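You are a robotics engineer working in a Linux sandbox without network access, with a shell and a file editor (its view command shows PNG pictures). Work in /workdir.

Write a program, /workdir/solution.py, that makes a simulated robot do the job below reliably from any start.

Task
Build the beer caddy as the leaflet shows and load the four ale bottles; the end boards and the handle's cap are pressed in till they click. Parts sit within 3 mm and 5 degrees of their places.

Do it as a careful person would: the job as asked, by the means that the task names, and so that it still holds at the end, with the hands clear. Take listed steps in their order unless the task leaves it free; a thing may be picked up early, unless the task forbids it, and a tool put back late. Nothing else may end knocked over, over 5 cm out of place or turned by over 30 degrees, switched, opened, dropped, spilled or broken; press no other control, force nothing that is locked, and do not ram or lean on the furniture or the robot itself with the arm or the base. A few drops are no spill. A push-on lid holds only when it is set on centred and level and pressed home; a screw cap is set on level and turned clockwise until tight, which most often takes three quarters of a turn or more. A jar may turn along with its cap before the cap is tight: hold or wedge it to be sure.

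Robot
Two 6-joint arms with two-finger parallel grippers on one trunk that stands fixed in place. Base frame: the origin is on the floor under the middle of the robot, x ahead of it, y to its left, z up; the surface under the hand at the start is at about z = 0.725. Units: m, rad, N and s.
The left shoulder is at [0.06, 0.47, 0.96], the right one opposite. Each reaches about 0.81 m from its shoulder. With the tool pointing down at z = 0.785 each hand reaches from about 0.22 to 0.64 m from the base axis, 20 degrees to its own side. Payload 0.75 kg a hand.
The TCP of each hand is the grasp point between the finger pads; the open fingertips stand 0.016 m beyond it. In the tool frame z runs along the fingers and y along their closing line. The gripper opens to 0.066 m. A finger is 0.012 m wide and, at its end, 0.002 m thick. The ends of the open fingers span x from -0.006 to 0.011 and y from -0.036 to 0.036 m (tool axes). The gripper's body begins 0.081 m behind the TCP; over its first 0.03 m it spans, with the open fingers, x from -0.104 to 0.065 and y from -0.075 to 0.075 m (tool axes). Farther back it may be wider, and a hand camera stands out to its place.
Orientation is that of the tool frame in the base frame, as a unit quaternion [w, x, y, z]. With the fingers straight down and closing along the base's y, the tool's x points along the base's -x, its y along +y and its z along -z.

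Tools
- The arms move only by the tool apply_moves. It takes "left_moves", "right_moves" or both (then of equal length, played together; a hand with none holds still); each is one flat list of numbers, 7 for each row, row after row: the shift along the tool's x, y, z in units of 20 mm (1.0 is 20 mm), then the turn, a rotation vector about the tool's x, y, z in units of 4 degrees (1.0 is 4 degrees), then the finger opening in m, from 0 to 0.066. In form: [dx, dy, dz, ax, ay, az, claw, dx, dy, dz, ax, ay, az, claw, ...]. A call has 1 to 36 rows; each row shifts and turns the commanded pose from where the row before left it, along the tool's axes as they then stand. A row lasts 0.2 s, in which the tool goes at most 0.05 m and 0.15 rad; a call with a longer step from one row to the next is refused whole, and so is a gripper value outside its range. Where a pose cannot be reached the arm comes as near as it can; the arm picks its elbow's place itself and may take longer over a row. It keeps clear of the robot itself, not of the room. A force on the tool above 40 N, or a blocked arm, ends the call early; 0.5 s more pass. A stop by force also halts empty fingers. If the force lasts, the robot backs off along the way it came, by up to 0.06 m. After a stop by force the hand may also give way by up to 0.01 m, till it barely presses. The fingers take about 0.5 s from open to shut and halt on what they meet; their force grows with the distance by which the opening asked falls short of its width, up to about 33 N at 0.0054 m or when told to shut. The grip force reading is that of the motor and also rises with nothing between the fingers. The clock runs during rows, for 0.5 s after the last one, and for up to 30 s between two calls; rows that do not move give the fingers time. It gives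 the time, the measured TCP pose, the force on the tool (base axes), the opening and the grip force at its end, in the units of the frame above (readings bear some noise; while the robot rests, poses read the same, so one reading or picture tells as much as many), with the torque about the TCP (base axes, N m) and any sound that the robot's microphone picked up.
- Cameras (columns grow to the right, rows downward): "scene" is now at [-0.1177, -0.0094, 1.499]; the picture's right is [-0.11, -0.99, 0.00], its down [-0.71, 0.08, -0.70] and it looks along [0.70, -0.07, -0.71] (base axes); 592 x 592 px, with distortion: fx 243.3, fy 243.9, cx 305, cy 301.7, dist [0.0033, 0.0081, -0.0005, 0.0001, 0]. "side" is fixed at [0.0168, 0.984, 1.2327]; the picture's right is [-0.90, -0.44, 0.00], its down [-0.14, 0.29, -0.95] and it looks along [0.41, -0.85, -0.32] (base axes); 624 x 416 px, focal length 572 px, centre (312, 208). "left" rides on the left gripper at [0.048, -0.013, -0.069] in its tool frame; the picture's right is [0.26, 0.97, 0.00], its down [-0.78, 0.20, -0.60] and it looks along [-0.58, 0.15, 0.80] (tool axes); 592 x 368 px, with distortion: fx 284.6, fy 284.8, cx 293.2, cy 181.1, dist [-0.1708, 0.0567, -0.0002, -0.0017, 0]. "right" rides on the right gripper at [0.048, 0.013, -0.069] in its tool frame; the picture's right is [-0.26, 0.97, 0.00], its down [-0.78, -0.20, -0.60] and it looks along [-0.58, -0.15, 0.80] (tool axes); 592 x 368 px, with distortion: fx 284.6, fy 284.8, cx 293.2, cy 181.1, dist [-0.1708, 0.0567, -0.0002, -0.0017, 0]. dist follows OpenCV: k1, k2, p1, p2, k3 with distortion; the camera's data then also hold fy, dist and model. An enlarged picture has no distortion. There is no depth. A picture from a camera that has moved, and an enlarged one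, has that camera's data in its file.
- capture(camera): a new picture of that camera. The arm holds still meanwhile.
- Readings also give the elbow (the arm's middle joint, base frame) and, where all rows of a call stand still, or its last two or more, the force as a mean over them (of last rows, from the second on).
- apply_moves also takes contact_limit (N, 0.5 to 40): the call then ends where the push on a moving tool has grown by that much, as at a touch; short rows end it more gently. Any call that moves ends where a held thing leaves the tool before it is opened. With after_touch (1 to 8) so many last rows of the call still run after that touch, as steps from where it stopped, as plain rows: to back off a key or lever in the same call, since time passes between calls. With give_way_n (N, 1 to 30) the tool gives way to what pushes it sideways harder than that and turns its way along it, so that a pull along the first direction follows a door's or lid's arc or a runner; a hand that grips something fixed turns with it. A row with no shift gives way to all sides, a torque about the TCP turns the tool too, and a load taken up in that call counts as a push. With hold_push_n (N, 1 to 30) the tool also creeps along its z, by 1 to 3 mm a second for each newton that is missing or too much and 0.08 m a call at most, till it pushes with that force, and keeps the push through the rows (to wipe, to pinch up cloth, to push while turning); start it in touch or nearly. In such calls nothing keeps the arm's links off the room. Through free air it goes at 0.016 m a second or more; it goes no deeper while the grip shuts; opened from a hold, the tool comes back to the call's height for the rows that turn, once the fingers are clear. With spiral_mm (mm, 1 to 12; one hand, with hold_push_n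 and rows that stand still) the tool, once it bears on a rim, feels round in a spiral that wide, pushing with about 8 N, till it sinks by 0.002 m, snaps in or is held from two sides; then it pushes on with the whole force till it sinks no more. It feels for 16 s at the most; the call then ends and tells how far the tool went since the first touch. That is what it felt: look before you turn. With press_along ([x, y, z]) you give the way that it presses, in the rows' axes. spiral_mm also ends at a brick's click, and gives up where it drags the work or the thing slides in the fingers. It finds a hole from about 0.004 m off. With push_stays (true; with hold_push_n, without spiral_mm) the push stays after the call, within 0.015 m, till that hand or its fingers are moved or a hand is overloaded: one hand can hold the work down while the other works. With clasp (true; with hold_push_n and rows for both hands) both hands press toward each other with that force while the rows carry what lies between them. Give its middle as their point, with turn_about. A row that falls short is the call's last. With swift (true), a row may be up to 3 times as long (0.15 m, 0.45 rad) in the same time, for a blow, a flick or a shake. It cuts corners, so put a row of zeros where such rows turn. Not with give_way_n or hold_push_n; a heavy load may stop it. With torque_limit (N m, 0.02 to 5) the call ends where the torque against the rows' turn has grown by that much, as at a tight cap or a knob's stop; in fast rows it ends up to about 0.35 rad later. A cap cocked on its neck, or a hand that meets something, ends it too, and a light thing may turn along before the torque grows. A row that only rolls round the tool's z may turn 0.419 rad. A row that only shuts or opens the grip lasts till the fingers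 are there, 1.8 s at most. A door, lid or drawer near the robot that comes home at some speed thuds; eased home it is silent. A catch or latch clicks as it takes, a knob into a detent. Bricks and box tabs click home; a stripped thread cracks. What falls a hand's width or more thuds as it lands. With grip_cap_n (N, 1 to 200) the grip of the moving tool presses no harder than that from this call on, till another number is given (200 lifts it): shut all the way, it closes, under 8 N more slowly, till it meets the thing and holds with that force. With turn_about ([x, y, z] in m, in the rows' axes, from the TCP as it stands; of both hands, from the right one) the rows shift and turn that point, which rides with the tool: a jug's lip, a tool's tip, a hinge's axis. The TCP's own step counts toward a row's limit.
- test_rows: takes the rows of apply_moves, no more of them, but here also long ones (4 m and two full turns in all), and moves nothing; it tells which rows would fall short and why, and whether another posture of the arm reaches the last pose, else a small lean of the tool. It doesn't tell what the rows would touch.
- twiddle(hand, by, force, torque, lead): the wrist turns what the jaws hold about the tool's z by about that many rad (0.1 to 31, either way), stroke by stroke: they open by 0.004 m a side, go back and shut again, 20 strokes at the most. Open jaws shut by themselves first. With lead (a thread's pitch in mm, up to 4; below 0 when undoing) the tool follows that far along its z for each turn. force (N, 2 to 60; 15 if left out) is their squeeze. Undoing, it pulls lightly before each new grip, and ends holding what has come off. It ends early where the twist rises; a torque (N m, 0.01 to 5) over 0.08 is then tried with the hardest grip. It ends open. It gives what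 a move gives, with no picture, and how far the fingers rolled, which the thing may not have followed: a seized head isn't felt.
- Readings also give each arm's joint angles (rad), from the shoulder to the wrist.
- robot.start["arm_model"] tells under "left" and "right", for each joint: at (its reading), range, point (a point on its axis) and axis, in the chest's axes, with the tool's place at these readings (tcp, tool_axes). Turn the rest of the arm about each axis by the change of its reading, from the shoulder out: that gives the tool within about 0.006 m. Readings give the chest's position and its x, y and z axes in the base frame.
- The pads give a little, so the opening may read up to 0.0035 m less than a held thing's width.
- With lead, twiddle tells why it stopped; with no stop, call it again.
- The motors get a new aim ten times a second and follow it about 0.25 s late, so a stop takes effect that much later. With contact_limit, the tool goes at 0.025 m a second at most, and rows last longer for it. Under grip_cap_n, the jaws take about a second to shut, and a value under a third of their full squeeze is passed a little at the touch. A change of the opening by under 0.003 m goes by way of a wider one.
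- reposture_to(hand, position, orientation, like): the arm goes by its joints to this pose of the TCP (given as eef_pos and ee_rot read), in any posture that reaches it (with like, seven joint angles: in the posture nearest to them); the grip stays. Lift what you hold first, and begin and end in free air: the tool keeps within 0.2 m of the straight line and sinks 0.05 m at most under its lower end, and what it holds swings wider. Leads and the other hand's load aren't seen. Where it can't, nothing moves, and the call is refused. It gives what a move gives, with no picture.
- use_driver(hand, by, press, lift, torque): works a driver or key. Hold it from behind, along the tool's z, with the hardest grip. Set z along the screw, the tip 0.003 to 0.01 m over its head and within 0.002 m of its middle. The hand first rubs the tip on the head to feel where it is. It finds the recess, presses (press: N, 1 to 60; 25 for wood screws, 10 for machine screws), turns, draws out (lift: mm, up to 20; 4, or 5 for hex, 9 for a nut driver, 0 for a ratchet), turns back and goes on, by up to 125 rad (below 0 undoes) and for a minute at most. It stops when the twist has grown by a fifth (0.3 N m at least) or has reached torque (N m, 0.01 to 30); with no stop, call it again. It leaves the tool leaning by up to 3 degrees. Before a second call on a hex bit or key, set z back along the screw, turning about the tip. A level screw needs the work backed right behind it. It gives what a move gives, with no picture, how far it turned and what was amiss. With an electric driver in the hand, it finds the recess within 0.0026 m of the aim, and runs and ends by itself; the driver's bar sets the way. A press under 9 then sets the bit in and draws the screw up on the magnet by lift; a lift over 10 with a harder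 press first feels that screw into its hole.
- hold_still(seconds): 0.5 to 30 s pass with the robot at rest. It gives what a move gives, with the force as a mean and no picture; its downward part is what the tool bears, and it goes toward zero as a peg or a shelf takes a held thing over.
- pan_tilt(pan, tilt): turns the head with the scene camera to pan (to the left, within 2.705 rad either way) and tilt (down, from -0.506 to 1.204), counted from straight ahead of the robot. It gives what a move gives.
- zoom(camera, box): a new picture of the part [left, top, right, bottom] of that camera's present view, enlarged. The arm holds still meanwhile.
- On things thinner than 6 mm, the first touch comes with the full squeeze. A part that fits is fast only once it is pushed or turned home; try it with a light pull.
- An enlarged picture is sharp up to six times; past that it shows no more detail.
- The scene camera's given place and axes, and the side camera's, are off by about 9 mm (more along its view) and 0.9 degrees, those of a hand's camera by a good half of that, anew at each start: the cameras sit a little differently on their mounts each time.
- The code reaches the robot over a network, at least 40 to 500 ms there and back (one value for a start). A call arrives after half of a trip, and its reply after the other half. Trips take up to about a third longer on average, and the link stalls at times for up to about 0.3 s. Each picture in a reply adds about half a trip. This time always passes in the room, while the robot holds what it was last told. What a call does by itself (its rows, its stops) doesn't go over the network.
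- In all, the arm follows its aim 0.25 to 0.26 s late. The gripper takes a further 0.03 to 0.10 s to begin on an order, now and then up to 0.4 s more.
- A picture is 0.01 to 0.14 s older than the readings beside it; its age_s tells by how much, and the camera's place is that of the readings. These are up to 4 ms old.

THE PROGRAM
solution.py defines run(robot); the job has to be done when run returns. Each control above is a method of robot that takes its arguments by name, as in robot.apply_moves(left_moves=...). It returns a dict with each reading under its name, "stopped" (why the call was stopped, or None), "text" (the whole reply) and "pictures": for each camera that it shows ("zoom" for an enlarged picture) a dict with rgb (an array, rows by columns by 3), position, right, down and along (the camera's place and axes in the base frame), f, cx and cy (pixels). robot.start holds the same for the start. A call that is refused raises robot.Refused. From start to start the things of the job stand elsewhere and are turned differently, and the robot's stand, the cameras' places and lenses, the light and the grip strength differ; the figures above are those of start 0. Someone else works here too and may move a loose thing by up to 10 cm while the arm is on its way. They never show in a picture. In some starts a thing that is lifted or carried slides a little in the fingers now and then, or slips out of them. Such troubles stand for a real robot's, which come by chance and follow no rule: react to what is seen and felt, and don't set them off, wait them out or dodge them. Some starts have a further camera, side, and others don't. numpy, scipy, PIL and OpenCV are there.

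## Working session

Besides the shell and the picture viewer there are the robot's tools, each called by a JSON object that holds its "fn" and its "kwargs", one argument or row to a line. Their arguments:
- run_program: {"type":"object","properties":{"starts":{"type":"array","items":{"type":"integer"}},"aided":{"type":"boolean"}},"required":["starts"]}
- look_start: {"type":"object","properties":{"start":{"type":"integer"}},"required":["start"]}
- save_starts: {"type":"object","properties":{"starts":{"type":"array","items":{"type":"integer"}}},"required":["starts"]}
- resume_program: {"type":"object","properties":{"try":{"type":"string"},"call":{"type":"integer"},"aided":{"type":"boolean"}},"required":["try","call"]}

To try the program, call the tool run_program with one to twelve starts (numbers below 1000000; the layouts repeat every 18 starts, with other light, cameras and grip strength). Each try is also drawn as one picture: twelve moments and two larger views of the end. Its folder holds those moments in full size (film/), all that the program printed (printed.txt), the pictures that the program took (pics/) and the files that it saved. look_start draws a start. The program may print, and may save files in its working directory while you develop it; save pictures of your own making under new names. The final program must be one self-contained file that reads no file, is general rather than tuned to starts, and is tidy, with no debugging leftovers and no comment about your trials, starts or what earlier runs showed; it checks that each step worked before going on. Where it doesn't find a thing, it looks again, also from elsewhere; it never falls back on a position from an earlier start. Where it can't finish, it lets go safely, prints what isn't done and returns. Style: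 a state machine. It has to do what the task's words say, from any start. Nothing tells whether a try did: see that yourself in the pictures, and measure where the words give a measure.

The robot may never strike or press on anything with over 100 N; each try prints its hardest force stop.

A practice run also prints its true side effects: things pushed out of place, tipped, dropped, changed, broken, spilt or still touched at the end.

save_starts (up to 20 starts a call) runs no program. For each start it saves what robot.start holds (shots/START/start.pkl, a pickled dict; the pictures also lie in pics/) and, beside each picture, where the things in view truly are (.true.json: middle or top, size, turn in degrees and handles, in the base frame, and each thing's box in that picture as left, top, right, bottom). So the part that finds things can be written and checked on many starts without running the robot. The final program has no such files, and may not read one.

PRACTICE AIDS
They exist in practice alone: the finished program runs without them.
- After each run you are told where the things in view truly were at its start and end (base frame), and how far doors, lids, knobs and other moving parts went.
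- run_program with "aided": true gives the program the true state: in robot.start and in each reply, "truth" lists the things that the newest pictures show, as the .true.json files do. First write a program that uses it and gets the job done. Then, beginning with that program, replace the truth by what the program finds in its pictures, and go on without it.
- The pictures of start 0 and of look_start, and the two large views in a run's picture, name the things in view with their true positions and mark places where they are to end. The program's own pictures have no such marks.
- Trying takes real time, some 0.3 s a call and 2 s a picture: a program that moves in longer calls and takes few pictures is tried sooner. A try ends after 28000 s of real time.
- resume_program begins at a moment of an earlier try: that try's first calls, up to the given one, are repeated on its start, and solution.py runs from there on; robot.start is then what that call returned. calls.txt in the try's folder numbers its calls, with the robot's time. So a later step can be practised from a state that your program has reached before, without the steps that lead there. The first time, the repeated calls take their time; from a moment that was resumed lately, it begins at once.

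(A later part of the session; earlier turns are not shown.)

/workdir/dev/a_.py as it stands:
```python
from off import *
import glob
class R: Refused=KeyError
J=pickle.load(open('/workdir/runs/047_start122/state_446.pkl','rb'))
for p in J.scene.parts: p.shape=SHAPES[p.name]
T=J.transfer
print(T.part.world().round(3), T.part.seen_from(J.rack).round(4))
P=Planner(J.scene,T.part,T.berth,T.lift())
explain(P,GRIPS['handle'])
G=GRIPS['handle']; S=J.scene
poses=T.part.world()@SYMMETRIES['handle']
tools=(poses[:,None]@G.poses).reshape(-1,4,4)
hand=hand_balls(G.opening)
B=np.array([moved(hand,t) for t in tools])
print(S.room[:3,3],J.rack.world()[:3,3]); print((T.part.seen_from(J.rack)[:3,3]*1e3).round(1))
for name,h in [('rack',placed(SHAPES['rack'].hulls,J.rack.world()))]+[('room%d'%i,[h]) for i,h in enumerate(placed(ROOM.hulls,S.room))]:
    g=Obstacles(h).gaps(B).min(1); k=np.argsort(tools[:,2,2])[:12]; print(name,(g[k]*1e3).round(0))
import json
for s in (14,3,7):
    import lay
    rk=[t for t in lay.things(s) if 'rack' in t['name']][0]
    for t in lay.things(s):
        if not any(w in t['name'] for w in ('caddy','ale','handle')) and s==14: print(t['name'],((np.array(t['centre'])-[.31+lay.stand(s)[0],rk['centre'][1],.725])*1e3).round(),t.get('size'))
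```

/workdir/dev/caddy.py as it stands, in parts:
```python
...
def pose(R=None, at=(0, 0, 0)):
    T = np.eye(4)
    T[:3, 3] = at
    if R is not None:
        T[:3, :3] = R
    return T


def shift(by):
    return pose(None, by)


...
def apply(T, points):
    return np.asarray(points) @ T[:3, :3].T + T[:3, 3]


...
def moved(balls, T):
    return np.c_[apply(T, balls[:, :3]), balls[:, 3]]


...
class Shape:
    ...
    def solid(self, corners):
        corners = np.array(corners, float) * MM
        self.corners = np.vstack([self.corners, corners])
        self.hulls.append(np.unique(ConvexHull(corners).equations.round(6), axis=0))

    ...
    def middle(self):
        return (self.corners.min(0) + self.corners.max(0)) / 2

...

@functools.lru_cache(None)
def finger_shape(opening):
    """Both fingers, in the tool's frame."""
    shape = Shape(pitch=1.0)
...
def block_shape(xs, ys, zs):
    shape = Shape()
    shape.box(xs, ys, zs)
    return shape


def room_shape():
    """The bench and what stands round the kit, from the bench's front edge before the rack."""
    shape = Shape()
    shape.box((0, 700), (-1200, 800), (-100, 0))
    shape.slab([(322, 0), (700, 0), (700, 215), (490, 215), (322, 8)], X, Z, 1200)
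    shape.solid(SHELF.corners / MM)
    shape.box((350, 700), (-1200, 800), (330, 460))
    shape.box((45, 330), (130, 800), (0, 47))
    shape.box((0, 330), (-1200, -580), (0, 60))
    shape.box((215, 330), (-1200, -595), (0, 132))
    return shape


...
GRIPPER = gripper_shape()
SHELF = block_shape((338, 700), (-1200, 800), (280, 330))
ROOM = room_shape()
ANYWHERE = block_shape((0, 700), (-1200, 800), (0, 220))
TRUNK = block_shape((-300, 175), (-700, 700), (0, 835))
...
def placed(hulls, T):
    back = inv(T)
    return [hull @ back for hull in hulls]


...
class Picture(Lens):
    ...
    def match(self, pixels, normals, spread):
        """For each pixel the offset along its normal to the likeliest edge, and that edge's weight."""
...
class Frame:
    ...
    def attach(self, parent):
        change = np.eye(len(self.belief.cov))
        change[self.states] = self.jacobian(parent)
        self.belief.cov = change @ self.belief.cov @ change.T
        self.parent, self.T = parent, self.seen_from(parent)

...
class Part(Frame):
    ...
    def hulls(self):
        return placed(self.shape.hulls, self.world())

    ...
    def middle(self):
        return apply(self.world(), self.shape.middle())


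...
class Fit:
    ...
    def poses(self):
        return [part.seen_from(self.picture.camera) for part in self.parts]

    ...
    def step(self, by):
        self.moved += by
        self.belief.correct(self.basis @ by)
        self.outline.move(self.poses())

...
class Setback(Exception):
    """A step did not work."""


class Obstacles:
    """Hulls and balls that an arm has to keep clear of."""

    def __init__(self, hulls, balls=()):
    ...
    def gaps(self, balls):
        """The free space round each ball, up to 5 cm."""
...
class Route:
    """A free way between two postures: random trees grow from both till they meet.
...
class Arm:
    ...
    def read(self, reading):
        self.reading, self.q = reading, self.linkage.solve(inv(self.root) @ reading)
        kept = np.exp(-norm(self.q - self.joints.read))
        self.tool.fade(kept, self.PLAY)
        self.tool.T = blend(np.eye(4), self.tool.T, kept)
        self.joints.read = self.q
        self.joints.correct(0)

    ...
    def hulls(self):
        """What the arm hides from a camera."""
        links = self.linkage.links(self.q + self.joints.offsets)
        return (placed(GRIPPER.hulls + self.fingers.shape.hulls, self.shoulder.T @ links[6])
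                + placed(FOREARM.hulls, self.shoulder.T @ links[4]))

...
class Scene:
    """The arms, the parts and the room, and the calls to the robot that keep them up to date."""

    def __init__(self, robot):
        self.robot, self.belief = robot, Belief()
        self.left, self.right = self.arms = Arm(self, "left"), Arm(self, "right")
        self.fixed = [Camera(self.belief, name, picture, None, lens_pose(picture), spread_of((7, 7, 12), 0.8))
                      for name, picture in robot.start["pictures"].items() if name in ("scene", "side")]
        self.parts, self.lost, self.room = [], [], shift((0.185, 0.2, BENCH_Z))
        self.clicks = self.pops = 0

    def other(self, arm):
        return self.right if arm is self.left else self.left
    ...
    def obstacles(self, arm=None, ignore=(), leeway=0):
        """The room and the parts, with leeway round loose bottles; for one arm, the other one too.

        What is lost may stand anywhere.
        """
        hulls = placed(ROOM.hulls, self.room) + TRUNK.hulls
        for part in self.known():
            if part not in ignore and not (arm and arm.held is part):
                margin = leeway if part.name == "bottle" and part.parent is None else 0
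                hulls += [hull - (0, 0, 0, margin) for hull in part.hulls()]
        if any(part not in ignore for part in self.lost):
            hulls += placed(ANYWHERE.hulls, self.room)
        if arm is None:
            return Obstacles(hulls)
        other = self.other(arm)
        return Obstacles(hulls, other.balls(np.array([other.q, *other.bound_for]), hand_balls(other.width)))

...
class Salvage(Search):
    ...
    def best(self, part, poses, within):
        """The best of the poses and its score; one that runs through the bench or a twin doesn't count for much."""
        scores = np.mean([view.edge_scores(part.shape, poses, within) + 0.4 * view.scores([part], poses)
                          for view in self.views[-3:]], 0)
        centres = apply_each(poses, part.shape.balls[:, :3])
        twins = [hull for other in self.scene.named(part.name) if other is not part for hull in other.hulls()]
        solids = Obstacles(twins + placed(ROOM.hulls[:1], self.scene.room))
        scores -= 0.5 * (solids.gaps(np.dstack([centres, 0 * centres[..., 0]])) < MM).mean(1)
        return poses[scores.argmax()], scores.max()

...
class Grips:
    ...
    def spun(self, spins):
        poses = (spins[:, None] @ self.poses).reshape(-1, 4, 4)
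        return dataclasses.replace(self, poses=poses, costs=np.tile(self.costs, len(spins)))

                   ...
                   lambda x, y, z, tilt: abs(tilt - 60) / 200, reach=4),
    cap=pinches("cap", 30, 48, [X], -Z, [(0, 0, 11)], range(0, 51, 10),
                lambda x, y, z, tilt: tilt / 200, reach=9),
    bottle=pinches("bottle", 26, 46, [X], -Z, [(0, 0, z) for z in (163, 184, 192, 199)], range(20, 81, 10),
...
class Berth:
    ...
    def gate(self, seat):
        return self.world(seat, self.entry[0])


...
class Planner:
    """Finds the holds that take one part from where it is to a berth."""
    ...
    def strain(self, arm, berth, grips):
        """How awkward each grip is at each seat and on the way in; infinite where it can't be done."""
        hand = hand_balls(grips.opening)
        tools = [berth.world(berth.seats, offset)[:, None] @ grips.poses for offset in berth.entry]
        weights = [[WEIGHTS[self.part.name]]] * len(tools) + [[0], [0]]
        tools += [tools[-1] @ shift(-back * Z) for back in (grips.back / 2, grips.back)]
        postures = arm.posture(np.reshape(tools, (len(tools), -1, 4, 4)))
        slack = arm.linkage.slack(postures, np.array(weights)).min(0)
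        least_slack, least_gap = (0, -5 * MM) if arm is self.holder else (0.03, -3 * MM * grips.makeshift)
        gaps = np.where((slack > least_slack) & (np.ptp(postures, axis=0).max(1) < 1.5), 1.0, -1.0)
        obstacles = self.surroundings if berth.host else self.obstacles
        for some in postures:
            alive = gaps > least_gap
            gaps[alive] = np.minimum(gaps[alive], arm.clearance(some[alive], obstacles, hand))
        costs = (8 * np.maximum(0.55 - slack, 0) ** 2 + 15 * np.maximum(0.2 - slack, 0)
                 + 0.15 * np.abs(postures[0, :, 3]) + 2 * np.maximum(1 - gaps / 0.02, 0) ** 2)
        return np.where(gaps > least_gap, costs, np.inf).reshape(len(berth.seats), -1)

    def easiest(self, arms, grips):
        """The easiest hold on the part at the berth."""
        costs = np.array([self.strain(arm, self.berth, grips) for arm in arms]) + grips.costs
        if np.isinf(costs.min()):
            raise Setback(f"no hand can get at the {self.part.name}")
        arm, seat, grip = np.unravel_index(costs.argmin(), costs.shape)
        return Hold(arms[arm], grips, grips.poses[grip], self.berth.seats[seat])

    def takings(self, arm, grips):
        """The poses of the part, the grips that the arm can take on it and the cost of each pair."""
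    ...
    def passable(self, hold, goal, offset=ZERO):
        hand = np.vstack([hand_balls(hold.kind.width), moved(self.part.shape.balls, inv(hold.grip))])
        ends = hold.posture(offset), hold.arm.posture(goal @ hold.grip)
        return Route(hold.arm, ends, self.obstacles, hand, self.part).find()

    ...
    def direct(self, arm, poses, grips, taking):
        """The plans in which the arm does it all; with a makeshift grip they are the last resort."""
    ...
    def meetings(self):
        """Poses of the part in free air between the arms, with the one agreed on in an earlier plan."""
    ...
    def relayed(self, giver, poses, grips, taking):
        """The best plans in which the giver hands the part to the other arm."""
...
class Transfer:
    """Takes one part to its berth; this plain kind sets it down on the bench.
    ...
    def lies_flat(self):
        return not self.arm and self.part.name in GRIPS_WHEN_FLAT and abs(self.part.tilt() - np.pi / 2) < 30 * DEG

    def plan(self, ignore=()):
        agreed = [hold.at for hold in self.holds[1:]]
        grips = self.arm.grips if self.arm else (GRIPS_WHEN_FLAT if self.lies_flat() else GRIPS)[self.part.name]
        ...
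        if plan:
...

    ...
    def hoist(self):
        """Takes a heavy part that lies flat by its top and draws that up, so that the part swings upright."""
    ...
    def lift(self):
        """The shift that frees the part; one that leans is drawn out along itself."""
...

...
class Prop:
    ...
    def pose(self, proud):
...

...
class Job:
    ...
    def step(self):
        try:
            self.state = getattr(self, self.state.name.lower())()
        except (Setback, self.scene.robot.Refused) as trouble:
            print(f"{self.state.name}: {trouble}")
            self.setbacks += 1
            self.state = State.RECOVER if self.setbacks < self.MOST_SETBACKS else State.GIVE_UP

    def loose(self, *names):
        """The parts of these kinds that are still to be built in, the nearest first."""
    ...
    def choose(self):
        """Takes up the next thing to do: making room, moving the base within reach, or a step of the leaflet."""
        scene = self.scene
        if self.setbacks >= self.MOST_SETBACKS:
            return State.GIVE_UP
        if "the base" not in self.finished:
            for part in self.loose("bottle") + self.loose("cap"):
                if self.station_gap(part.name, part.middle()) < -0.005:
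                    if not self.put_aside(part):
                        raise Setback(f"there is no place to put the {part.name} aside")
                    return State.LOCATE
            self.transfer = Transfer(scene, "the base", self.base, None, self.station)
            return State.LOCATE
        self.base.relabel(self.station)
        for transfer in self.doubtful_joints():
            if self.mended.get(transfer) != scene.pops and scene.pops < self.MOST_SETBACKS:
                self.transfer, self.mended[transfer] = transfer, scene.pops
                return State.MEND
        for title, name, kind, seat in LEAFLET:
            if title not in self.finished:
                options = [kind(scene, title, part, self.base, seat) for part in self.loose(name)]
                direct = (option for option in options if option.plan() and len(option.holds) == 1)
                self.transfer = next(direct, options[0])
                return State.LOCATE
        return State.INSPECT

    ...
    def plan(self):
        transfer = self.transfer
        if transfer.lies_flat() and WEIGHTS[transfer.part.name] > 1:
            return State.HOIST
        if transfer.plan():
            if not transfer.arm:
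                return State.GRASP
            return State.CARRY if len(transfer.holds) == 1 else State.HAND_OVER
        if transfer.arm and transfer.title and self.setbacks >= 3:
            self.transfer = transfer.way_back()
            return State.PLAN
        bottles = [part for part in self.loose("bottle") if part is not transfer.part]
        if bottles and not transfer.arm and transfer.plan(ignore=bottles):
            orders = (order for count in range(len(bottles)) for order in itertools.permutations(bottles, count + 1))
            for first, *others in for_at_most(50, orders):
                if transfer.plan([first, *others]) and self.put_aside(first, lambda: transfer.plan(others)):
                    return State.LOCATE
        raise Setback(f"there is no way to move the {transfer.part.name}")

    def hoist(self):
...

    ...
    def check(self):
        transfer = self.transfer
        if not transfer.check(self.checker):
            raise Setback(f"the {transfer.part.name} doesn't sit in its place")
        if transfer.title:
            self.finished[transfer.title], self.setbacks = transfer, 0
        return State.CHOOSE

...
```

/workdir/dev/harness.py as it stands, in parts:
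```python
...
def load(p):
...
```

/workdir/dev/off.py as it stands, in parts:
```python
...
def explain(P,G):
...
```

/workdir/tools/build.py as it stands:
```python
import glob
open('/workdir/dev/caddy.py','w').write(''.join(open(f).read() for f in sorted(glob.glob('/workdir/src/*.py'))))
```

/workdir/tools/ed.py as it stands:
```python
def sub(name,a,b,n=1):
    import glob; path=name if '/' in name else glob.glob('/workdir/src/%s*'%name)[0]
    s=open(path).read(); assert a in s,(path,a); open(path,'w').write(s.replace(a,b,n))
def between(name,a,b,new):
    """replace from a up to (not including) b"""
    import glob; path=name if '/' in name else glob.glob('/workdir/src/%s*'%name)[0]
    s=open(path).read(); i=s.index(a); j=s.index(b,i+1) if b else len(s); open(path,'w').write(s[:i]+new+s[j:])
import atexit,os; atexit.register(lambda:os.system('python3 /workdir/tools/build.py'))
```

```bash
cd /workdir && cat > dev/mc.py <<'EOF'
"""planning for dropped parts"""
from off import *
import glob
Route.find=off_find=__import__('off')._find
name=sys.argv[1]; N=int(sys.argv[2]); rng=np.random.default_rng(1)
def states(name):
    for r in sorted(glob.glob('/workdir/runs/04[67]_*')):
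        for l in open(r+'/log.txt'):
            m=re.match(r'GRASP call (\d+) t \d+ cpu \d+ the (.*?) [lr]\[',l)
            if m and m.group(2).split()[-1]==name: yield r+'/state_%s.pkl'%m.group(1)
S0=list(states(name)); tally={}
for k in range(N):
    f=S0[k%len(S0)]; J=pickle.load(open(f,'rb')); S=J.scene; S.__dict__.setdefault('squeeze',0)
    for p in S.parts: p.shape=SHAPES[p.name]
    T=J.transfer; p=T.part; p.attach(None); m=p.shape.middle(); R0=p.T[:3,:3]; c=p.middle()
    O=S.obstacles(ignore=[p])
    while True:
        tip=dict(handle=0,cap=rng.choice((0,90,90,180)),slat=rng.choice((90,90,-90,-90,20,-20,0)),board=rng.choice((90,-90,15,-15,37,-37)),bottle=rng.choice((0,90)))[name]
        R=rot(rng.normal(0,12 if name not in('cap','bottle') else 200)*DEG*Z)@R0@rot(tip*DEG*TIPPING[name])
        at=c+rng.uniform(0,.5)*(J.base.middle()-c)+rng.normal(0,.03,3)*(1 if name not in('cap','bottle') else 2)
        for z in np.arange(.725,.9,.001):
            at[2]=z; p.T=pose(R,at)@shift(-m)
            if O.gaps(moved(p.shape.balls,p.T)).min()>-.001: break
        low=apply(p.T,p.shape.corners)[:,2].min()-.725
        if at[0]>S.room[0,3]+.01 and low<dict(handle=.02,cap=.003,slat=.03,board=.045,bottle=.003)[name]: break
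    S.robot=type('R',(),dict(Refused=KeyError)); J.setbacks=1; J.state=State.PLAN; T.holds=[]; t=time.process_time()
    try:
        st=J.plan()
        while st is State.PLAN: st=J.plan()
        res=st.name
        if st is State.HOIST:
            Transfer.close_on=lambda *a:1/0; Arm.retire=lambda a:0
            try: T.hoist()
            except ZeroDivisionError: pass
    except Setback as e: res='FAIL'
    tally[abs(tip),res]=tally.get((abs(tip),res),0)+1
    if res=='FAIL':
        print(f[-24:],'tip',tip,'room',((p.middle()-S.room[:3,3])*1e3).round(),'caddy',((p.middle()-J.base.middle())*1e3).round(),'z',p.T[:3,2].round(1),'%.0fs'%(time.process_time()-t),flush=True)
        if os.environ.get('V'): explain(Planner(S,p,T.berth,T.lift()),(GRIPS_WHEN_FLAT if T.lies_flat() else GRIPS)[name])
print(name,sorted((int(a),b,c) for (a,b),c in tally.items()))
EOF
cd dev && (timeout 550 python3 mc.py handle 40 > /tmp/m1.txt 2>&1 & timeout 550 python3 mc.py slat 40 > /tmp/m2.txt 2>&1; wait); cat /tmp/m1.txt /tmp/m2.txt
```

```text
7_start113/state_304.pkl tip 0 room [ 20. -12.  16.] caddy [-75. 225.   5.] z [ 0.2 -1.  -0. ] 0s
7_start124/state_313.pkl tip 0 room [ 34. -15.  15.] caddy [-62. 231.   4.] z [ 0. -1. -0.] 0s
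7_start111/state_350.pkl tip 0 room [ 12. -30.  14.] caddy [-86. 212.   3.] z [-0.4 -0.9 -0. ] 0s
handle [(0, 'FAIL', 3), (0, 'GRASP', 37)]
6_start119/state_243.pkl tip 90 room [108. -54.  38.] caddy [ 11. 196.  27.] z [0.9 0.2 0.4] 0s
7_start124/state_235.pkl tip -90 room [136. -41.  27.] caddy [ 39. 205.  16.] z [-1.  -0.1 -0. ] 0s
6_start107/state_184.pkl tip -90 room [ 71. -13.  31.] caddy [-45. 207.  20.] z [-1.   0.1 -0. ] 0s
6_start119/state_243.pkl tip 90 room [111. -49.  20.] caddy [ 13. 201.   9.] z [ 0.9 -0.   0.4] 0s
7_start124/state_235.pkl tip 90 room [142. -52.  27.] caddy [ 45. 195.  16.] z [ 1.  -0.1  0. ] 0s
6_start119/state_243.pkl tip 90 room [119. -50.  33.] caddy [ 21. 200.  22.] z [0.9 0.  0.4] 0s
slat [(0, 'GRASP', 6), (20, 'GRASP', 11), (90, 'FAIL', 6), (90, 'GRASP', 17)]
```

```bash
cd /workdir/dev && (V=1 timeout 550 python3 mc.py handle 40 > /tmp/m1.txt 2>&1; V=1 timeout 400 python3 mc.py cap 30 > /tmp/m3.txt 2>&1 ) & cd /workdir/dev; V=1 timeout 550 python3 mc.py slat 40 > /tmp/m2.txt 2>&1; V=1 timeout 400 python3 mc.py board 40 > /tmp/m4.txt 2>&1; wait; grep -v -E "put |no plan" /tmp/m1.txt | grep -v right| cut -c1-150; grep -v -E "put |no plan" /tmp/m2.txt | grep -v right | cut -c1-150;  grep -v -E "put |no plan|take" /tmp/m3.txt | cut -c1-150; grep -v -E "put |no plan|right" /tmp/m4.txt | cut -c1-150
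```

```text
7_start113/state_304.pkl tip 0 room [ 20. -12.  16.] caddy [-75. 225.   5.] z [ 0.2 -1.  -0. ] 0s
    take left n=432 slack ok per step [227 194 190 188] all 183 best 0.69 gaps max [21.6  1.7 15.6 19.2] joint -4.1 n 0
7_start124/state_313.pkl tip 0 room [ 34. -15.  15.] caddy [-62. 231.   4.] z [ 0. -1. -0.] 0s
    take left n=432 slack ok per step [232 188 190 187] all 180 best 0.65 gaps max [29.8 -4.3 12.6 24.5] joint -4.3 n 0
7_start111/state_350.pkl tip 0 room [ 12. -30.  14.] caddy [-86. 212.   3.] z [-0.4 -0.9 -0. ] 0s
    take left n=432 slack ok per step [231 194 188 185] all 179 best 0.69 gaps max [28.7 -3.7 10.  23.4] joint -3.7 n 0
handle [(0, 'FAIL', 3), (0, 'GRASP', 37)]
6_start119/state_243.pkl tip 90 room [108. -54.  38.] caddy [ 11. 196.  27.] z [0.9 0.2 0.4] 0s
    take left n=244 slack ok per step [45 69 64 59] all 43 best 0.61 gaps max [34.2 -1.6  7.4 26.4] joint -1.6 n 0
7_start124/state_235.pkl tip -90 room [136. -41.  27.] caddy [ 39. 205.  16.] z [-1.  -0.1 -0. ] 0s
    take left n=244 slack ok per step [122 122 122 122] all 122 best 0.65 gaps max [20.3  2.4 10.1 16.4] joint 2.4 n 16
6_start107/state_184.pkl tip -90 room [ 71. -13.  31.] caddy [-45. 207.  20.] z [-1.   0.1 -0. ] 0s
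    take left n=244 slack ok per step [122 122 122 122] all 122 best 0.68 gaps max [34.2 -4.3 14.6 32.4] joint -4.3 n 0
6_start119/state_243.pkl tip 90 room [111. -49.  20.] caddy [ 13. 201.   9.] z [ 0.9 -0.   0.4] 0s
    take left n=244 slack ok per step [48 68 67 67] all 46 best 0.58 gaps max [23.3 -8.5 -1.5  8.1] joint -8.5 n 0
7_start124/state_235.pkl tip 90 room [142. -52.  27.] caddy [ 45. 195.  16.] z [ 1.  -0.1  0. ] 0s
    take left n=244 slack ok per step [122 122 122 122] all 122 best 0.63 gaps max [20.1 -3.9 -1.3 15.1] joint -3.9 n 0
6_start119/state_243.pkl tip 90 room [119. -50.  33.] caddy [ 21. 200.  22.] z [0.9 0.  0.4] 0s
    take left n=244 slack ok per step [46 65 55 49] all 45 best 0.60 gaps max [35.3  5.6 12.3 22.2] joint 5.6 n 9
slat [(0, 'GRASP', 6), (20, 'GRASP', 11), (90, 'FAIL', 6), (90, 'GRASP', 17)]
6_start107/state_390.pkl tip 90 room [  94. -375.   14.] caddy [ -21. -156.    3.] z [-0.2  1.  -0. ] 0s
6_start108/state_356.pkl tip 180 room [  68. -395.    9.] caddy [ -26. -173.   -2.] z [ 0. -0. -1.] 0s
7_start113/state_407.pkl tip 90 room [  92. -347.   14.] caddy [  -7. -113.    3.] z [ 0.6 -0.8  0. ] 0s
7_start124/state_402.pkl tip 180 room [  91. -362.    9.] caddy [  -5. -116.   -2.] z [-0.  0. -1.] 0s
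6_start107/state_390.pkl tip 180 room [ 100. -368.    9.] caddy [ -16. -149.   -2.] z [ 0. -0. -1.] 0s
6_start108/state_356.pkl tip 90 room [ 176. -345.   14.] caddy [  82. -124.    3.] z [-0.1  1.  -0. ] 0s
6_start119/state_464.pkl tip 180 room [ 148. -444.    9.] caddy [  50. -194.   -2.] z [ 0.  0. -1.] 0s
7_start111/state_452.pkl tip 180 room [  31. -519.    9.] caddy [ -68. -277.   -2.] z [ 0. -0. -1.] 0s
7_start113/state_407.pkl tip 90 room [  74. -369.   14.] caddy [ -25. -135.    3.] z [-0.9 -0.4  0. ] 0s
7_start124/state_402.pkl tip 180 room [ 113. -367.    9.] caddy [  17. -121.   -2.] z [ 0. -0. -1.] 0s
7_start124/state_455.pkl tip 180 room [ 111. -376.    9.] caddy [  15. -130.   -2.] z [-0. -0. -1.] 0s
6_start107/state_390.pkl tip 90 room [  37. -382.   14.] caddy [ -79. -163.    3.] z [ 0.3  0.9 -0. ] 0s
6_start108/state_356.pkl tip 180 room [  71. -356.    9.] caddy [ -24. -135.   -2.] z [ 0.  0. -1.] 0s
6_start119/state_464.pkl tip 90 room [ 103. -389.   14.] caddy [   5. -139.    3.] z [0.5 0.8 0. ] 0s
7_start111/state_452.pkl tip 90 room [  42. -403.   14.] caddy [ -56. -161.    3.] z [-1. -0.  0.] 0s
7_start113/state_407.pkl tip 90 room [  44. -483.   14.] caddy [ -55. -249.    3.] z [-0.5 -0.9  0. ] 0s
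7_start124/state_455.pkl tip 180 room [  55. -387.    9.] caddy [ -42. -140.   -2.] z [ 0. -0. -1.] 0s
6_start107/state_390.pkl tip 90 room [  32. -333.   14.] caddy [ -83. -114.    3.] z [-0.7  0.7 -0. ] 0s
6_start108/state_356.pkl tip 90 room [  39. -377.   14.] caddy [ -55. -156.    3.] z [ 0.8  0.6 -0. ] 0s
7_start111/state_452.pkl tip 180 room [ 114. -433.    9.] caddy [  16. -191.   -2.] z [-0. -0. -1.] 0s
7_start124/state_402.pkl tip 90 room [  48. -473.   14.] caddy [ -48. -227.    3.] z [0.8 0.6 0. ] 0s
6_start107/state_390.pkl tip 90 room [  39. -362.   14.] caddy [ -77. -143.    3.] z [-0.5 -0.9 -0. ] 0s
6_start108/state_356.pkl tip 180 room [  52. -416.    9.] caddy [ -43. -195.   -2.] z [-0.  0. -1.] 0s
cap [(0, 'GRASP', 2), (0, 'LOCATE', 2), (90, 'FAIL', 12), (90, 'LOCATE', 3), (180, 'FAIL', 11)]
6_start119/state_131.pkl tip 37 room [185. -65. 131.] caddy [ 88. 184. 120.] z [ 0.6 -0.1  0.8] 0s
    take left n=152 slack ok per step [48 70 66 60] all 48 best 0.34 gaps max [-12.9 -17.2 -13.9 -11.7] joint -18.6 n 0
6_start119/state_187.pkl tip 37 room [214. -58. 122.] caddy [116. 191. 111.] z [0.6 0.  0.8] 0s
    take left n=152 slack ok per step [48 68 66 60] all 48 best 0.35 gaps max [33.3 32.5 28.4 24.3] joint 3.1 n 4
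6_start119/state_131.pkl tip 37 room [ 184. -113.  131.] caddy [ 86. 136. 120.] z [ 0.6 -0.1  0.8] 0s
    take left n=152 slack ok per step [48 66 64 60] all 48 best 0.38 gaps max [-15.5 -16.  -17.6 -16.7] joint -20.3 n 0
7_start122/state_124.pkl tip 37 room [ 192. -121.  109.] caddy [ 96. 100.  98.] z [ 0.6 -0.   0.8] 0s
    take left n=152 slack ok per step [ 0  4  8 10] all 0 best 0.01
7_start124/state_191.pkl tip 37 room [204. -85. 115.] caddy [107. 163. 104.] z [ 0.6 -0.1  0.8] 0s
    take left n=152 slack ok per step [32 66 56 52] all 32 best 0.21 gaps max [26.4 28.7 29.6 24.4] joint -0.7 n 0
6_start119/state_187.pkl tip 37 room [197. -40. 108.] caddy [ 99. 209.  97.] z [0.6 0.  0.8] 0s
    take left n=152 slack ok per step [54 70 70 68] all 54 best 0.36 gaps max [22.5 33.6 27.  30.9] joint 5.4 n 4
board [(15, 'GRASP', 16), (37, 'FAIL', 6), (37, 'GRASP', 17), (37, 'LOCATE', 1)]
```

```bash
cd /workdir && cp -r src /tmp/src_1300 && cat > /tmp/e.py <<'EOF'
from ed import *
sub('b','''def room_shape():
    """The bench and what stands round the kit, from the bench's front edge before the rack."""''','''@functools.lru_cache(None)
def room_shape(leeway):
    """The bench and, leeway farther off, what may stand round the kit; from the front edge before the rack."""''')
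sub('b','''    shape.box((45, 330), (130, 800), (0, 47))
    shape.box((0, 330), (-1200, -580), (0, 60))
    shape.box((215, 330), (-1200, -595), (0, 132))''','''    shape.box((45, 330), (130 + leeway, 800), (0, 47))
    shape.box((0, 330), (-1200, -580 - leeway), (0, 60))
    shape.box((215, 330), (-1200, -595 - leeway), (0, 132))''')
sub('b','ROOM = room_shape()\n','')
sub('b','''    shape.box((0, 700), (-1200, 800), (-100, 0))
''','''    shape.solid(BENCH.corners / MM)
''')
sub('b','SHELF = block_shape(','BENCH = block_shape((0, 700), (-1200, 800), (-100, 0))\nSHELF = block_shape(')
sub('h','placed(ROOM.hulls[:1], self.scene.room)','placed(BENCH.hulls, self.scene.room)')
sub('g','placed(ROOM.hulls, self.room)','placed(room_shape(3 * self.squeeze / MM).hulls, self.room)')
sub('g','self.clicks = self.pops = 0','self.clicks = self.pops = self.squeeze = 0')
sub('g','''    """The arms, the parts and the room, and the calls to the robot that keep them up to date."""''','''    """The arms, the parts and the room, and the calls to the robot that keep them up to date.

    Hulls are a little larger than the things; squeeze is how much of that a plan may use up.
    """''')
sub('f','''    """A step did not work."""
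''','''    """A step did not work."""


class DeadEnd(Setback):
    """There is no room for a step."""
''')
sub('i','''(0.03, -3 * MM * grips.makeshift)
''','''(0.03, -3 * MM * grips.makeshift)
        least_gap -= self.scene.squeeze
''')
sub('i','raise Setback(f"no hand can','raise DeadEnd(f"no hand can')
sub('i','''range(0, 51, 10),
                lambda x, y, z, tilt: tilt / 200, reach=9)''','''range(0, 71, 10),
                lambda x, y, z, tilt: tilt / 200 + max(tilt - 50, 0) / 4, reach=9)''')
sub('k','raise Setback(f"there is no way','raise DeadEnd(f"there is no way')
sub('k','raise Setback(f"there is no place','raise DeadEnd(f"there is no place')
sub('k','''            self.setbacks += 1
''','''            self.setbacks += 1
            if isinstance(trouble, DeadEnd):
                self.scene.squeeze = min(self.scene.squeeze + 4 * MM, 10 * MM)
''')
sub('k','''self.finished[transfer.title], self.setbacks = transfer, 0''','''self.finished[transfer.title] = transfer
            self.setbacks = self.scene.squeeze = 0''')
EOF
cd tools && PYTHONPATH=. python3 /tmp/e.py; cd ../dev; grep -n "ROOM" *.py | grep -v a_.py | head; python3 - <<'EOF'
s=open('mc.py').read()
s=s.replace('''    try:
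        st=J.plan()
        while st is State.PLAN: st=J.plan()
        res=st.name
''','''    try:
        for S.squeeze in (0,.004,.008,.01):
            try: st=J.plan(); break
            except DeadEnd:
                if S.squeeze==.01: raise
        res=st.name+'%.0f'%(S.squeeze*1e3)
''')
open('mc.py','w').write(s)
EOF
(V=1 timeout 200 python3 mc.py handle 40 > /tmp/m1.txt 2>&1; V=1 timeout 350 python3 mc.py slat 40 > /tmp/m2.txt 2>&1 ) &  V=1 timeout 550 python3 mc.py cap 30 > /tmp/m3.txt 2>&1; wait; grep -v -E "put |no plan" /tmp/m1.txt | grep -v right| cut -c1-150; grep -v -E "put |no plan" /tmp/m2.txt | grep -v right | cut -c1-150;  grep -A3 -E "tip 90" /tmp/m3.txt | grep -v -E "take left|no plan|^--" | cut -c1-150; tail -1 /tmp/m3.txt
```

```text
col.py:8:    eye=pic.camera.world()[:3,3]; H=S.screens(pic.camera)+placed(ROOM.hulls[2:3],S.room); back=inv(pic.camera.world())
col.py:10:        back=inv(pic.camera.world()); H=S.screens(pic.camera)+placed(ROOM.hulls[2:3],S.room); k=~hidden(H,eye,w)&pic.shows(apply(back,w)); px=np.rint(pic.project(apply(back,w[k]))).astype(int); return pic.log[px[:,1],px[:,0]]
gaps.py:13:        things={'room':placed(ROOM.hulls,S.room),'trunk':TRUNK.hulls}
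handle [(0, 'GRASP0', 37), (0, 'GRASP4', 1), (0, 'GRASP8', 2)]
6_start119/state_243.pkl tip 90 room [108. -54.  38.] caddy [ 11. 196.  27.] z [0.9 0.2 0.4] 0s
    take left n=244 slack ok per step [45 69 64 59] all 43 best 0.61 gaps max [34.2 -1.6  7.4 26.4] joint -1.6 n 0
7_start124/state_235.pkl tip -90 room [136. -41.  27.] caddy [ 39. 205.  16.] z [-1.  -0.1 -0. ] 0s
    take left n=244 slack ok per step [122 122 122 122] all 122 best 0.65 gaps max [20.3  2.4 10.1 16.4] joint 2.4 n 17
6_start119/state_243.pkl tip 90 room [111. -49.  20.] caddy [ 13. 201.   9.] z [ 0.9 -0.   0.4] 0s
    take left n=244 slack ok per step [48 68 67 67] all 46 best 0.58 gaps max [23.3 -8.5 -1.5  8.1] joint -8.5 n 0
7_start124/state_235.pkl tip 90 room [142. -52.  27.] caddy [ 45. 195.  16.] z [ 1.  -0.1  0. ] 0s
    take left n=244 slack ok per step [122 122 122 122] all 122 best 0.63 gaps max [20.1 -3.9 -1.3 15.1] joint -3.9 n 0
6_start119/state_243.pkl tip 90 room [119. -50.  33.] caddy [ 21. 200.  22.] z [0.9 0.  0.4] 0s
    take left n=244 slack ok per step [46 65 55 49] all 45 best 0.60 gaps max [35.3  5.6 12.3 22.2] joint 5.6 n 9
slat [(0, 'GRASP0', 6), (20, 'GRASP0', 11), (90, 'FAIL', 5), (90, 'GRASP0', 17), (90, 'GRASP4', 1)]
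6_start107/state_390.pkl tip 90 room [  94. -375.   14.] caddy [ -21. -156.    3.] z [-0.2  1.  -0. ] 0s
    put  left n=384 slack ok per step [0 0 0 0] all 0 best -0.17
6_start108/state_356.pkl tip 90 room [ 176. -345.   14.] caddy [  82. -124.    3.] z [-0.1  1.  -0. ] 0s
    put  left n=384 slack ok per step [0 0 0 0] all 0 best -0.18
6_start107/state_390.pkl tip 90 room [  37. -382.   14.] caddy [ -79. -163.    3.] z [ 0.3  0.9 -0. ] 0s
    put  left n=384 slack ok per step [0 0 0 0] all 0 best -0.17
6_start119/state_464.pkl tip 90 room [ 103. -389.   14.] caddy [   5. -139.    3.] z [0.5 0.8 0. ] 0s
    put  left n=384 slack ok per step [0 0 0 0] all 0 best -0.18
6_start107/state_390.pkl tip 90 room [  32. -333.   14.] caddy [ -83. -114.    3.] z [-0.7  0.7 -0. ] 0s
    put  left n=384 slack ok per step [0 0 0 0] all 0 best -0.17
cap [(0, 'GRASP0', 2), (0, 'LOCATE0', 2), (90, 'FAIL', 5), (90, 'GRASP4', 2), (90, 'GRASP8', 3), (90, 'LOCATE0', 4), (90, 'LOCATE8', 1), (180, 'FAIL', 11)]
```

```bash
cd /workdir/dev && python3 - <<'EOF'
s=open('mc.py').read()
s=s.replace("        if os.environ.get('V'):","""        if os.environ.get('W'):
            P=Planner(S,p,T.berth,T.lift()); G=(GRIPS_WHEN_FLAT if T.lies_flat() else GRIPS)[name]
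            for a in S.arms:
                tk=(a,*P.takings(a,G))
                if tk[-1].size:
                    rl=P.relayed(*tk); d=[x for x in P.direct(*tk) if np.isfinite(x.cost)]; print('   ',a.side,'takes',tk[-1].shape,'direct',len(d),'relays',len(rl),[(bool(P.passable(x.holds[0],x.holds[1].at,P.lift)),bool(P.passable(x.holds[1],P.berth.gate(x.seat)))) for x in rl[:3]], 'meet',np.isfinite(P.strain(a,P.meetings(),tk[2])).sum(0), (tk[2].poses[:,1,3]*1e3).round())
        if os.environ.get('V'):""")
open('mc.py','w').write(s)
EOF
W=1 timeout 350 python3 mc.py slat 40 2>&1 | cut -c1-330
```

```text
6_start119/state_243.pkl tip 90 room [108. -54.  38.] caddy [ 11. 196.  27.] z [0.9 0.2 0.4] 0s
    left takes (2, 12) direct 0 relays 0 [] meet [35 32 33 34 31 33 29 28 33 28 31 32] [-63.  11.  26.  12.  41.  27.  56.  54.  42.  69.  57.  54.]
7_start124/state_235.pkl tip -90 room [136. -41.  27.] caddy [ 39. 205.  16.] z [-1.  -0.1 -0. ] 0s
    left takes (2, 78) direct 0 relays 0 [] meet [33 31 30 28 27 35 35 38 37 38 34 30 29 26 23 34 33 38 36 37 35 29 26 24 32 30 39 38 39 38 35 29 25 25 34 32 40 36 35 35 29 25 26 34 31 40 35 34 33 28 24 33 30 40 36 35 35 27 23 32 29 40 37 36 37 22
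 27 27 37 35 35 22 24 26 28 33 31 34] [-56. -59. -54. -63. -57. -66. -61. -69. -64. -67. -41. -44. -39. -48. -42. -51. -46. -54. -49. -52. -26. -29. -33. -27. -36. -31. -39. -34. -41. -37. -11. -14. -18. -12. -21. -16. -24. -19. -26.
 -22.   1.  -3.   3.  -6.  -1.  -9.  -4. -11.  -7.  16.  12.   9.  14.   6.  11.   4.   8.  31.  27.  24.  29.  21.  26.  19.  23.  42.  39.  44.  36.  41.  38.  57.  63.  54.  59.  51.  56.  53.]
6_start119/state_243.pkl tip 90 room [111. -49.  20.] caddy [ 13. 201.   9.] z [ 0.9 -0.   0.4] 0s
    left takes (2, 8) direct 0 relays 0 [] meet [25 25 28 25 29 26 28 26] [-3. 12. 39. 27. 54. 39. 69. 54.]
7_start124/state_235.pkl tip 90 room [142. -52.  27.] caddy [ 45. 195.  16.] z [ 1.  -0.1  0. ] 0s
    left takes (2, 70) direct 0 relays 0 [] meet [31 29 27 29 30 30 28 31 26 29 30 30 27 28 28 28 30 28 28 28 27 29 30 28 28 27 28 29 26 28 31 29 26 26 27 29 27 28 28 30 30 27 26 25 25 26 26 29 28 29 27 24 24 26 24 27 26 31 31 29 26 20 23 24 25 25
 25 33 31 33] [-53. -56. -51. -54. -38. -41. -36. -39. -42. -23. -19. -26. -21. -29. -24. -27.  -8.  -4. -11.  -6. -14.  -9. -12. -16.   7.  11.   4.   9.   1.   6.   3.  -1.  22.  26.  19.  24.  16.  21.  12.
  18.  14.  37.  41.  34.  39.  31.  36.  27.  33.  29.  52.  49.  54.  46.  51.  42.  48.  39.  44.  41.  67.  64.  69.  61.  66.  57.  63.  54.  59.  56.]
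6_start119/state_243.pkl tip 90 room [119. -50.  33.] caddy [ 21. 200.  22.] z [0.9 0.  0.4] 0s
    left takes (2, 15) direct 0 relays 0 [] meet [33 31 32 29 33 27 34 31 28 33 28 33 33 28 32] [-19.  -4.  11.   9.  26.  24.  12.  41.  39.  27.  54.  42.  39.  69.  54.]
slat [(0, 'GRASP0', 6), (20, 'GRASP0', 11), (90, 'FAIL', 5), (90, 'GRASP0', 17), (90, 'GRASP4', 1)]
```

```bash
cd /workdir/dev && grep -E "put " /tmp/m2.txt | head -4 | cut -c1-170; cat > a_.py <<'EOF'
from off import *
G=GRIPS_WHEN_FLAT['slat']; S2=GRIPS['slat'].spun(SYMMETRIES['slat'][::6])
print(len(G.poses),len(S2.poses),len(GRIPS['slat'].poses))
print(np.unique((G.poses[:,:3,2]).round(1),axis=0))
EOF
python3 a_.py
```

```text
    put  left n=392 slack ok per step [192 206 200 198] all 192 best 0.54 gaps max [40.6 20.3 27.7 32.8] joint 20.3 n 68
    put  right n=392 slack ok per step [ 80  86  96 100] all 80 best 0.32 gaps max [15.7 -3.4 -1.2 -3.2] joint -10.1 n 0
    put  left n=392 slack ok per step [248 260 254 246] all 244 best 0.59 gaps max [43.2 21.9 28.2 33.2] joint 21.9 n 116
    put  right n=392 slack ok per step [50 50 60 66] all 48 best 0.22 gaps max [  2.1 -15.4 -15.7  -8.8] joint -15.7 n 0
122 196 196
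[[ 0.7 -0.7  0. ]
 [ 0.7  0.7  0. ]
 [ 0.9 -0.5  0. ]
 [ 0.9  0.5  0. ]
 [ 1.  -0.3  0. ]
 [ 1.   0.   0. ]
 [ 1.   0.3  0. ]]
```

```bash
cd /workdir/runs/047_start122 && ls | grep -v state_ ; sed -n '20,24p' calls.txt | cut -c1-400; ls pics | head -5; cat pics/$(ls pics | grep json | sed -n 10p) | head -c 600; grep -n "random" ../../src/e_belief.py
```

```text
calls.txt
film
film.png
log.pkl
log.txt
ov
pics
printed.txt
solution.py
20 49.8 s apply_moves
21 55.6 s apply_moves
22 55.8 s zoom
23 60.8 s apply_moves
24 60.9 s zoom
000_left.json
000_left.png
000_right.json
000_right.png
000_scene.json
{"position": [0.3024, -0.0785, 1.1046], "right": [-0.8062, 0.1802, -0.5635], "down": [0.0557, 0.9714, 0.2309], "along": [0.589, 0.1548, -0.7932], "f": 382.2, "cx": 285.8, "cy": 270.0, "age_s": 0.105}8:        self.random = np.random.default_rng(0)
180:    """One update of the belief: a random search within its doubt, then robust least squares."""
209:        random, outline = self.belief.random, self.outline
210:        some = random.permutation(len(outline))[:220]
219:        swarm = random.normal(size=(count, len(ways))) * 1.3 * reach / sizes
230:            swarm = np.vstack([swarm, young + random.normal(size=young.shape) / np.hypot(1.5, 2.5 * sizes / level)])
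```

```bash
cd /workdir/dev && (V=1 nice -n 19 timeout 3000 python3 mc.py bottle 40 > /tmp/m5.txt 2>&1 &) ; sleep 1; echo started
```

```text
started
```

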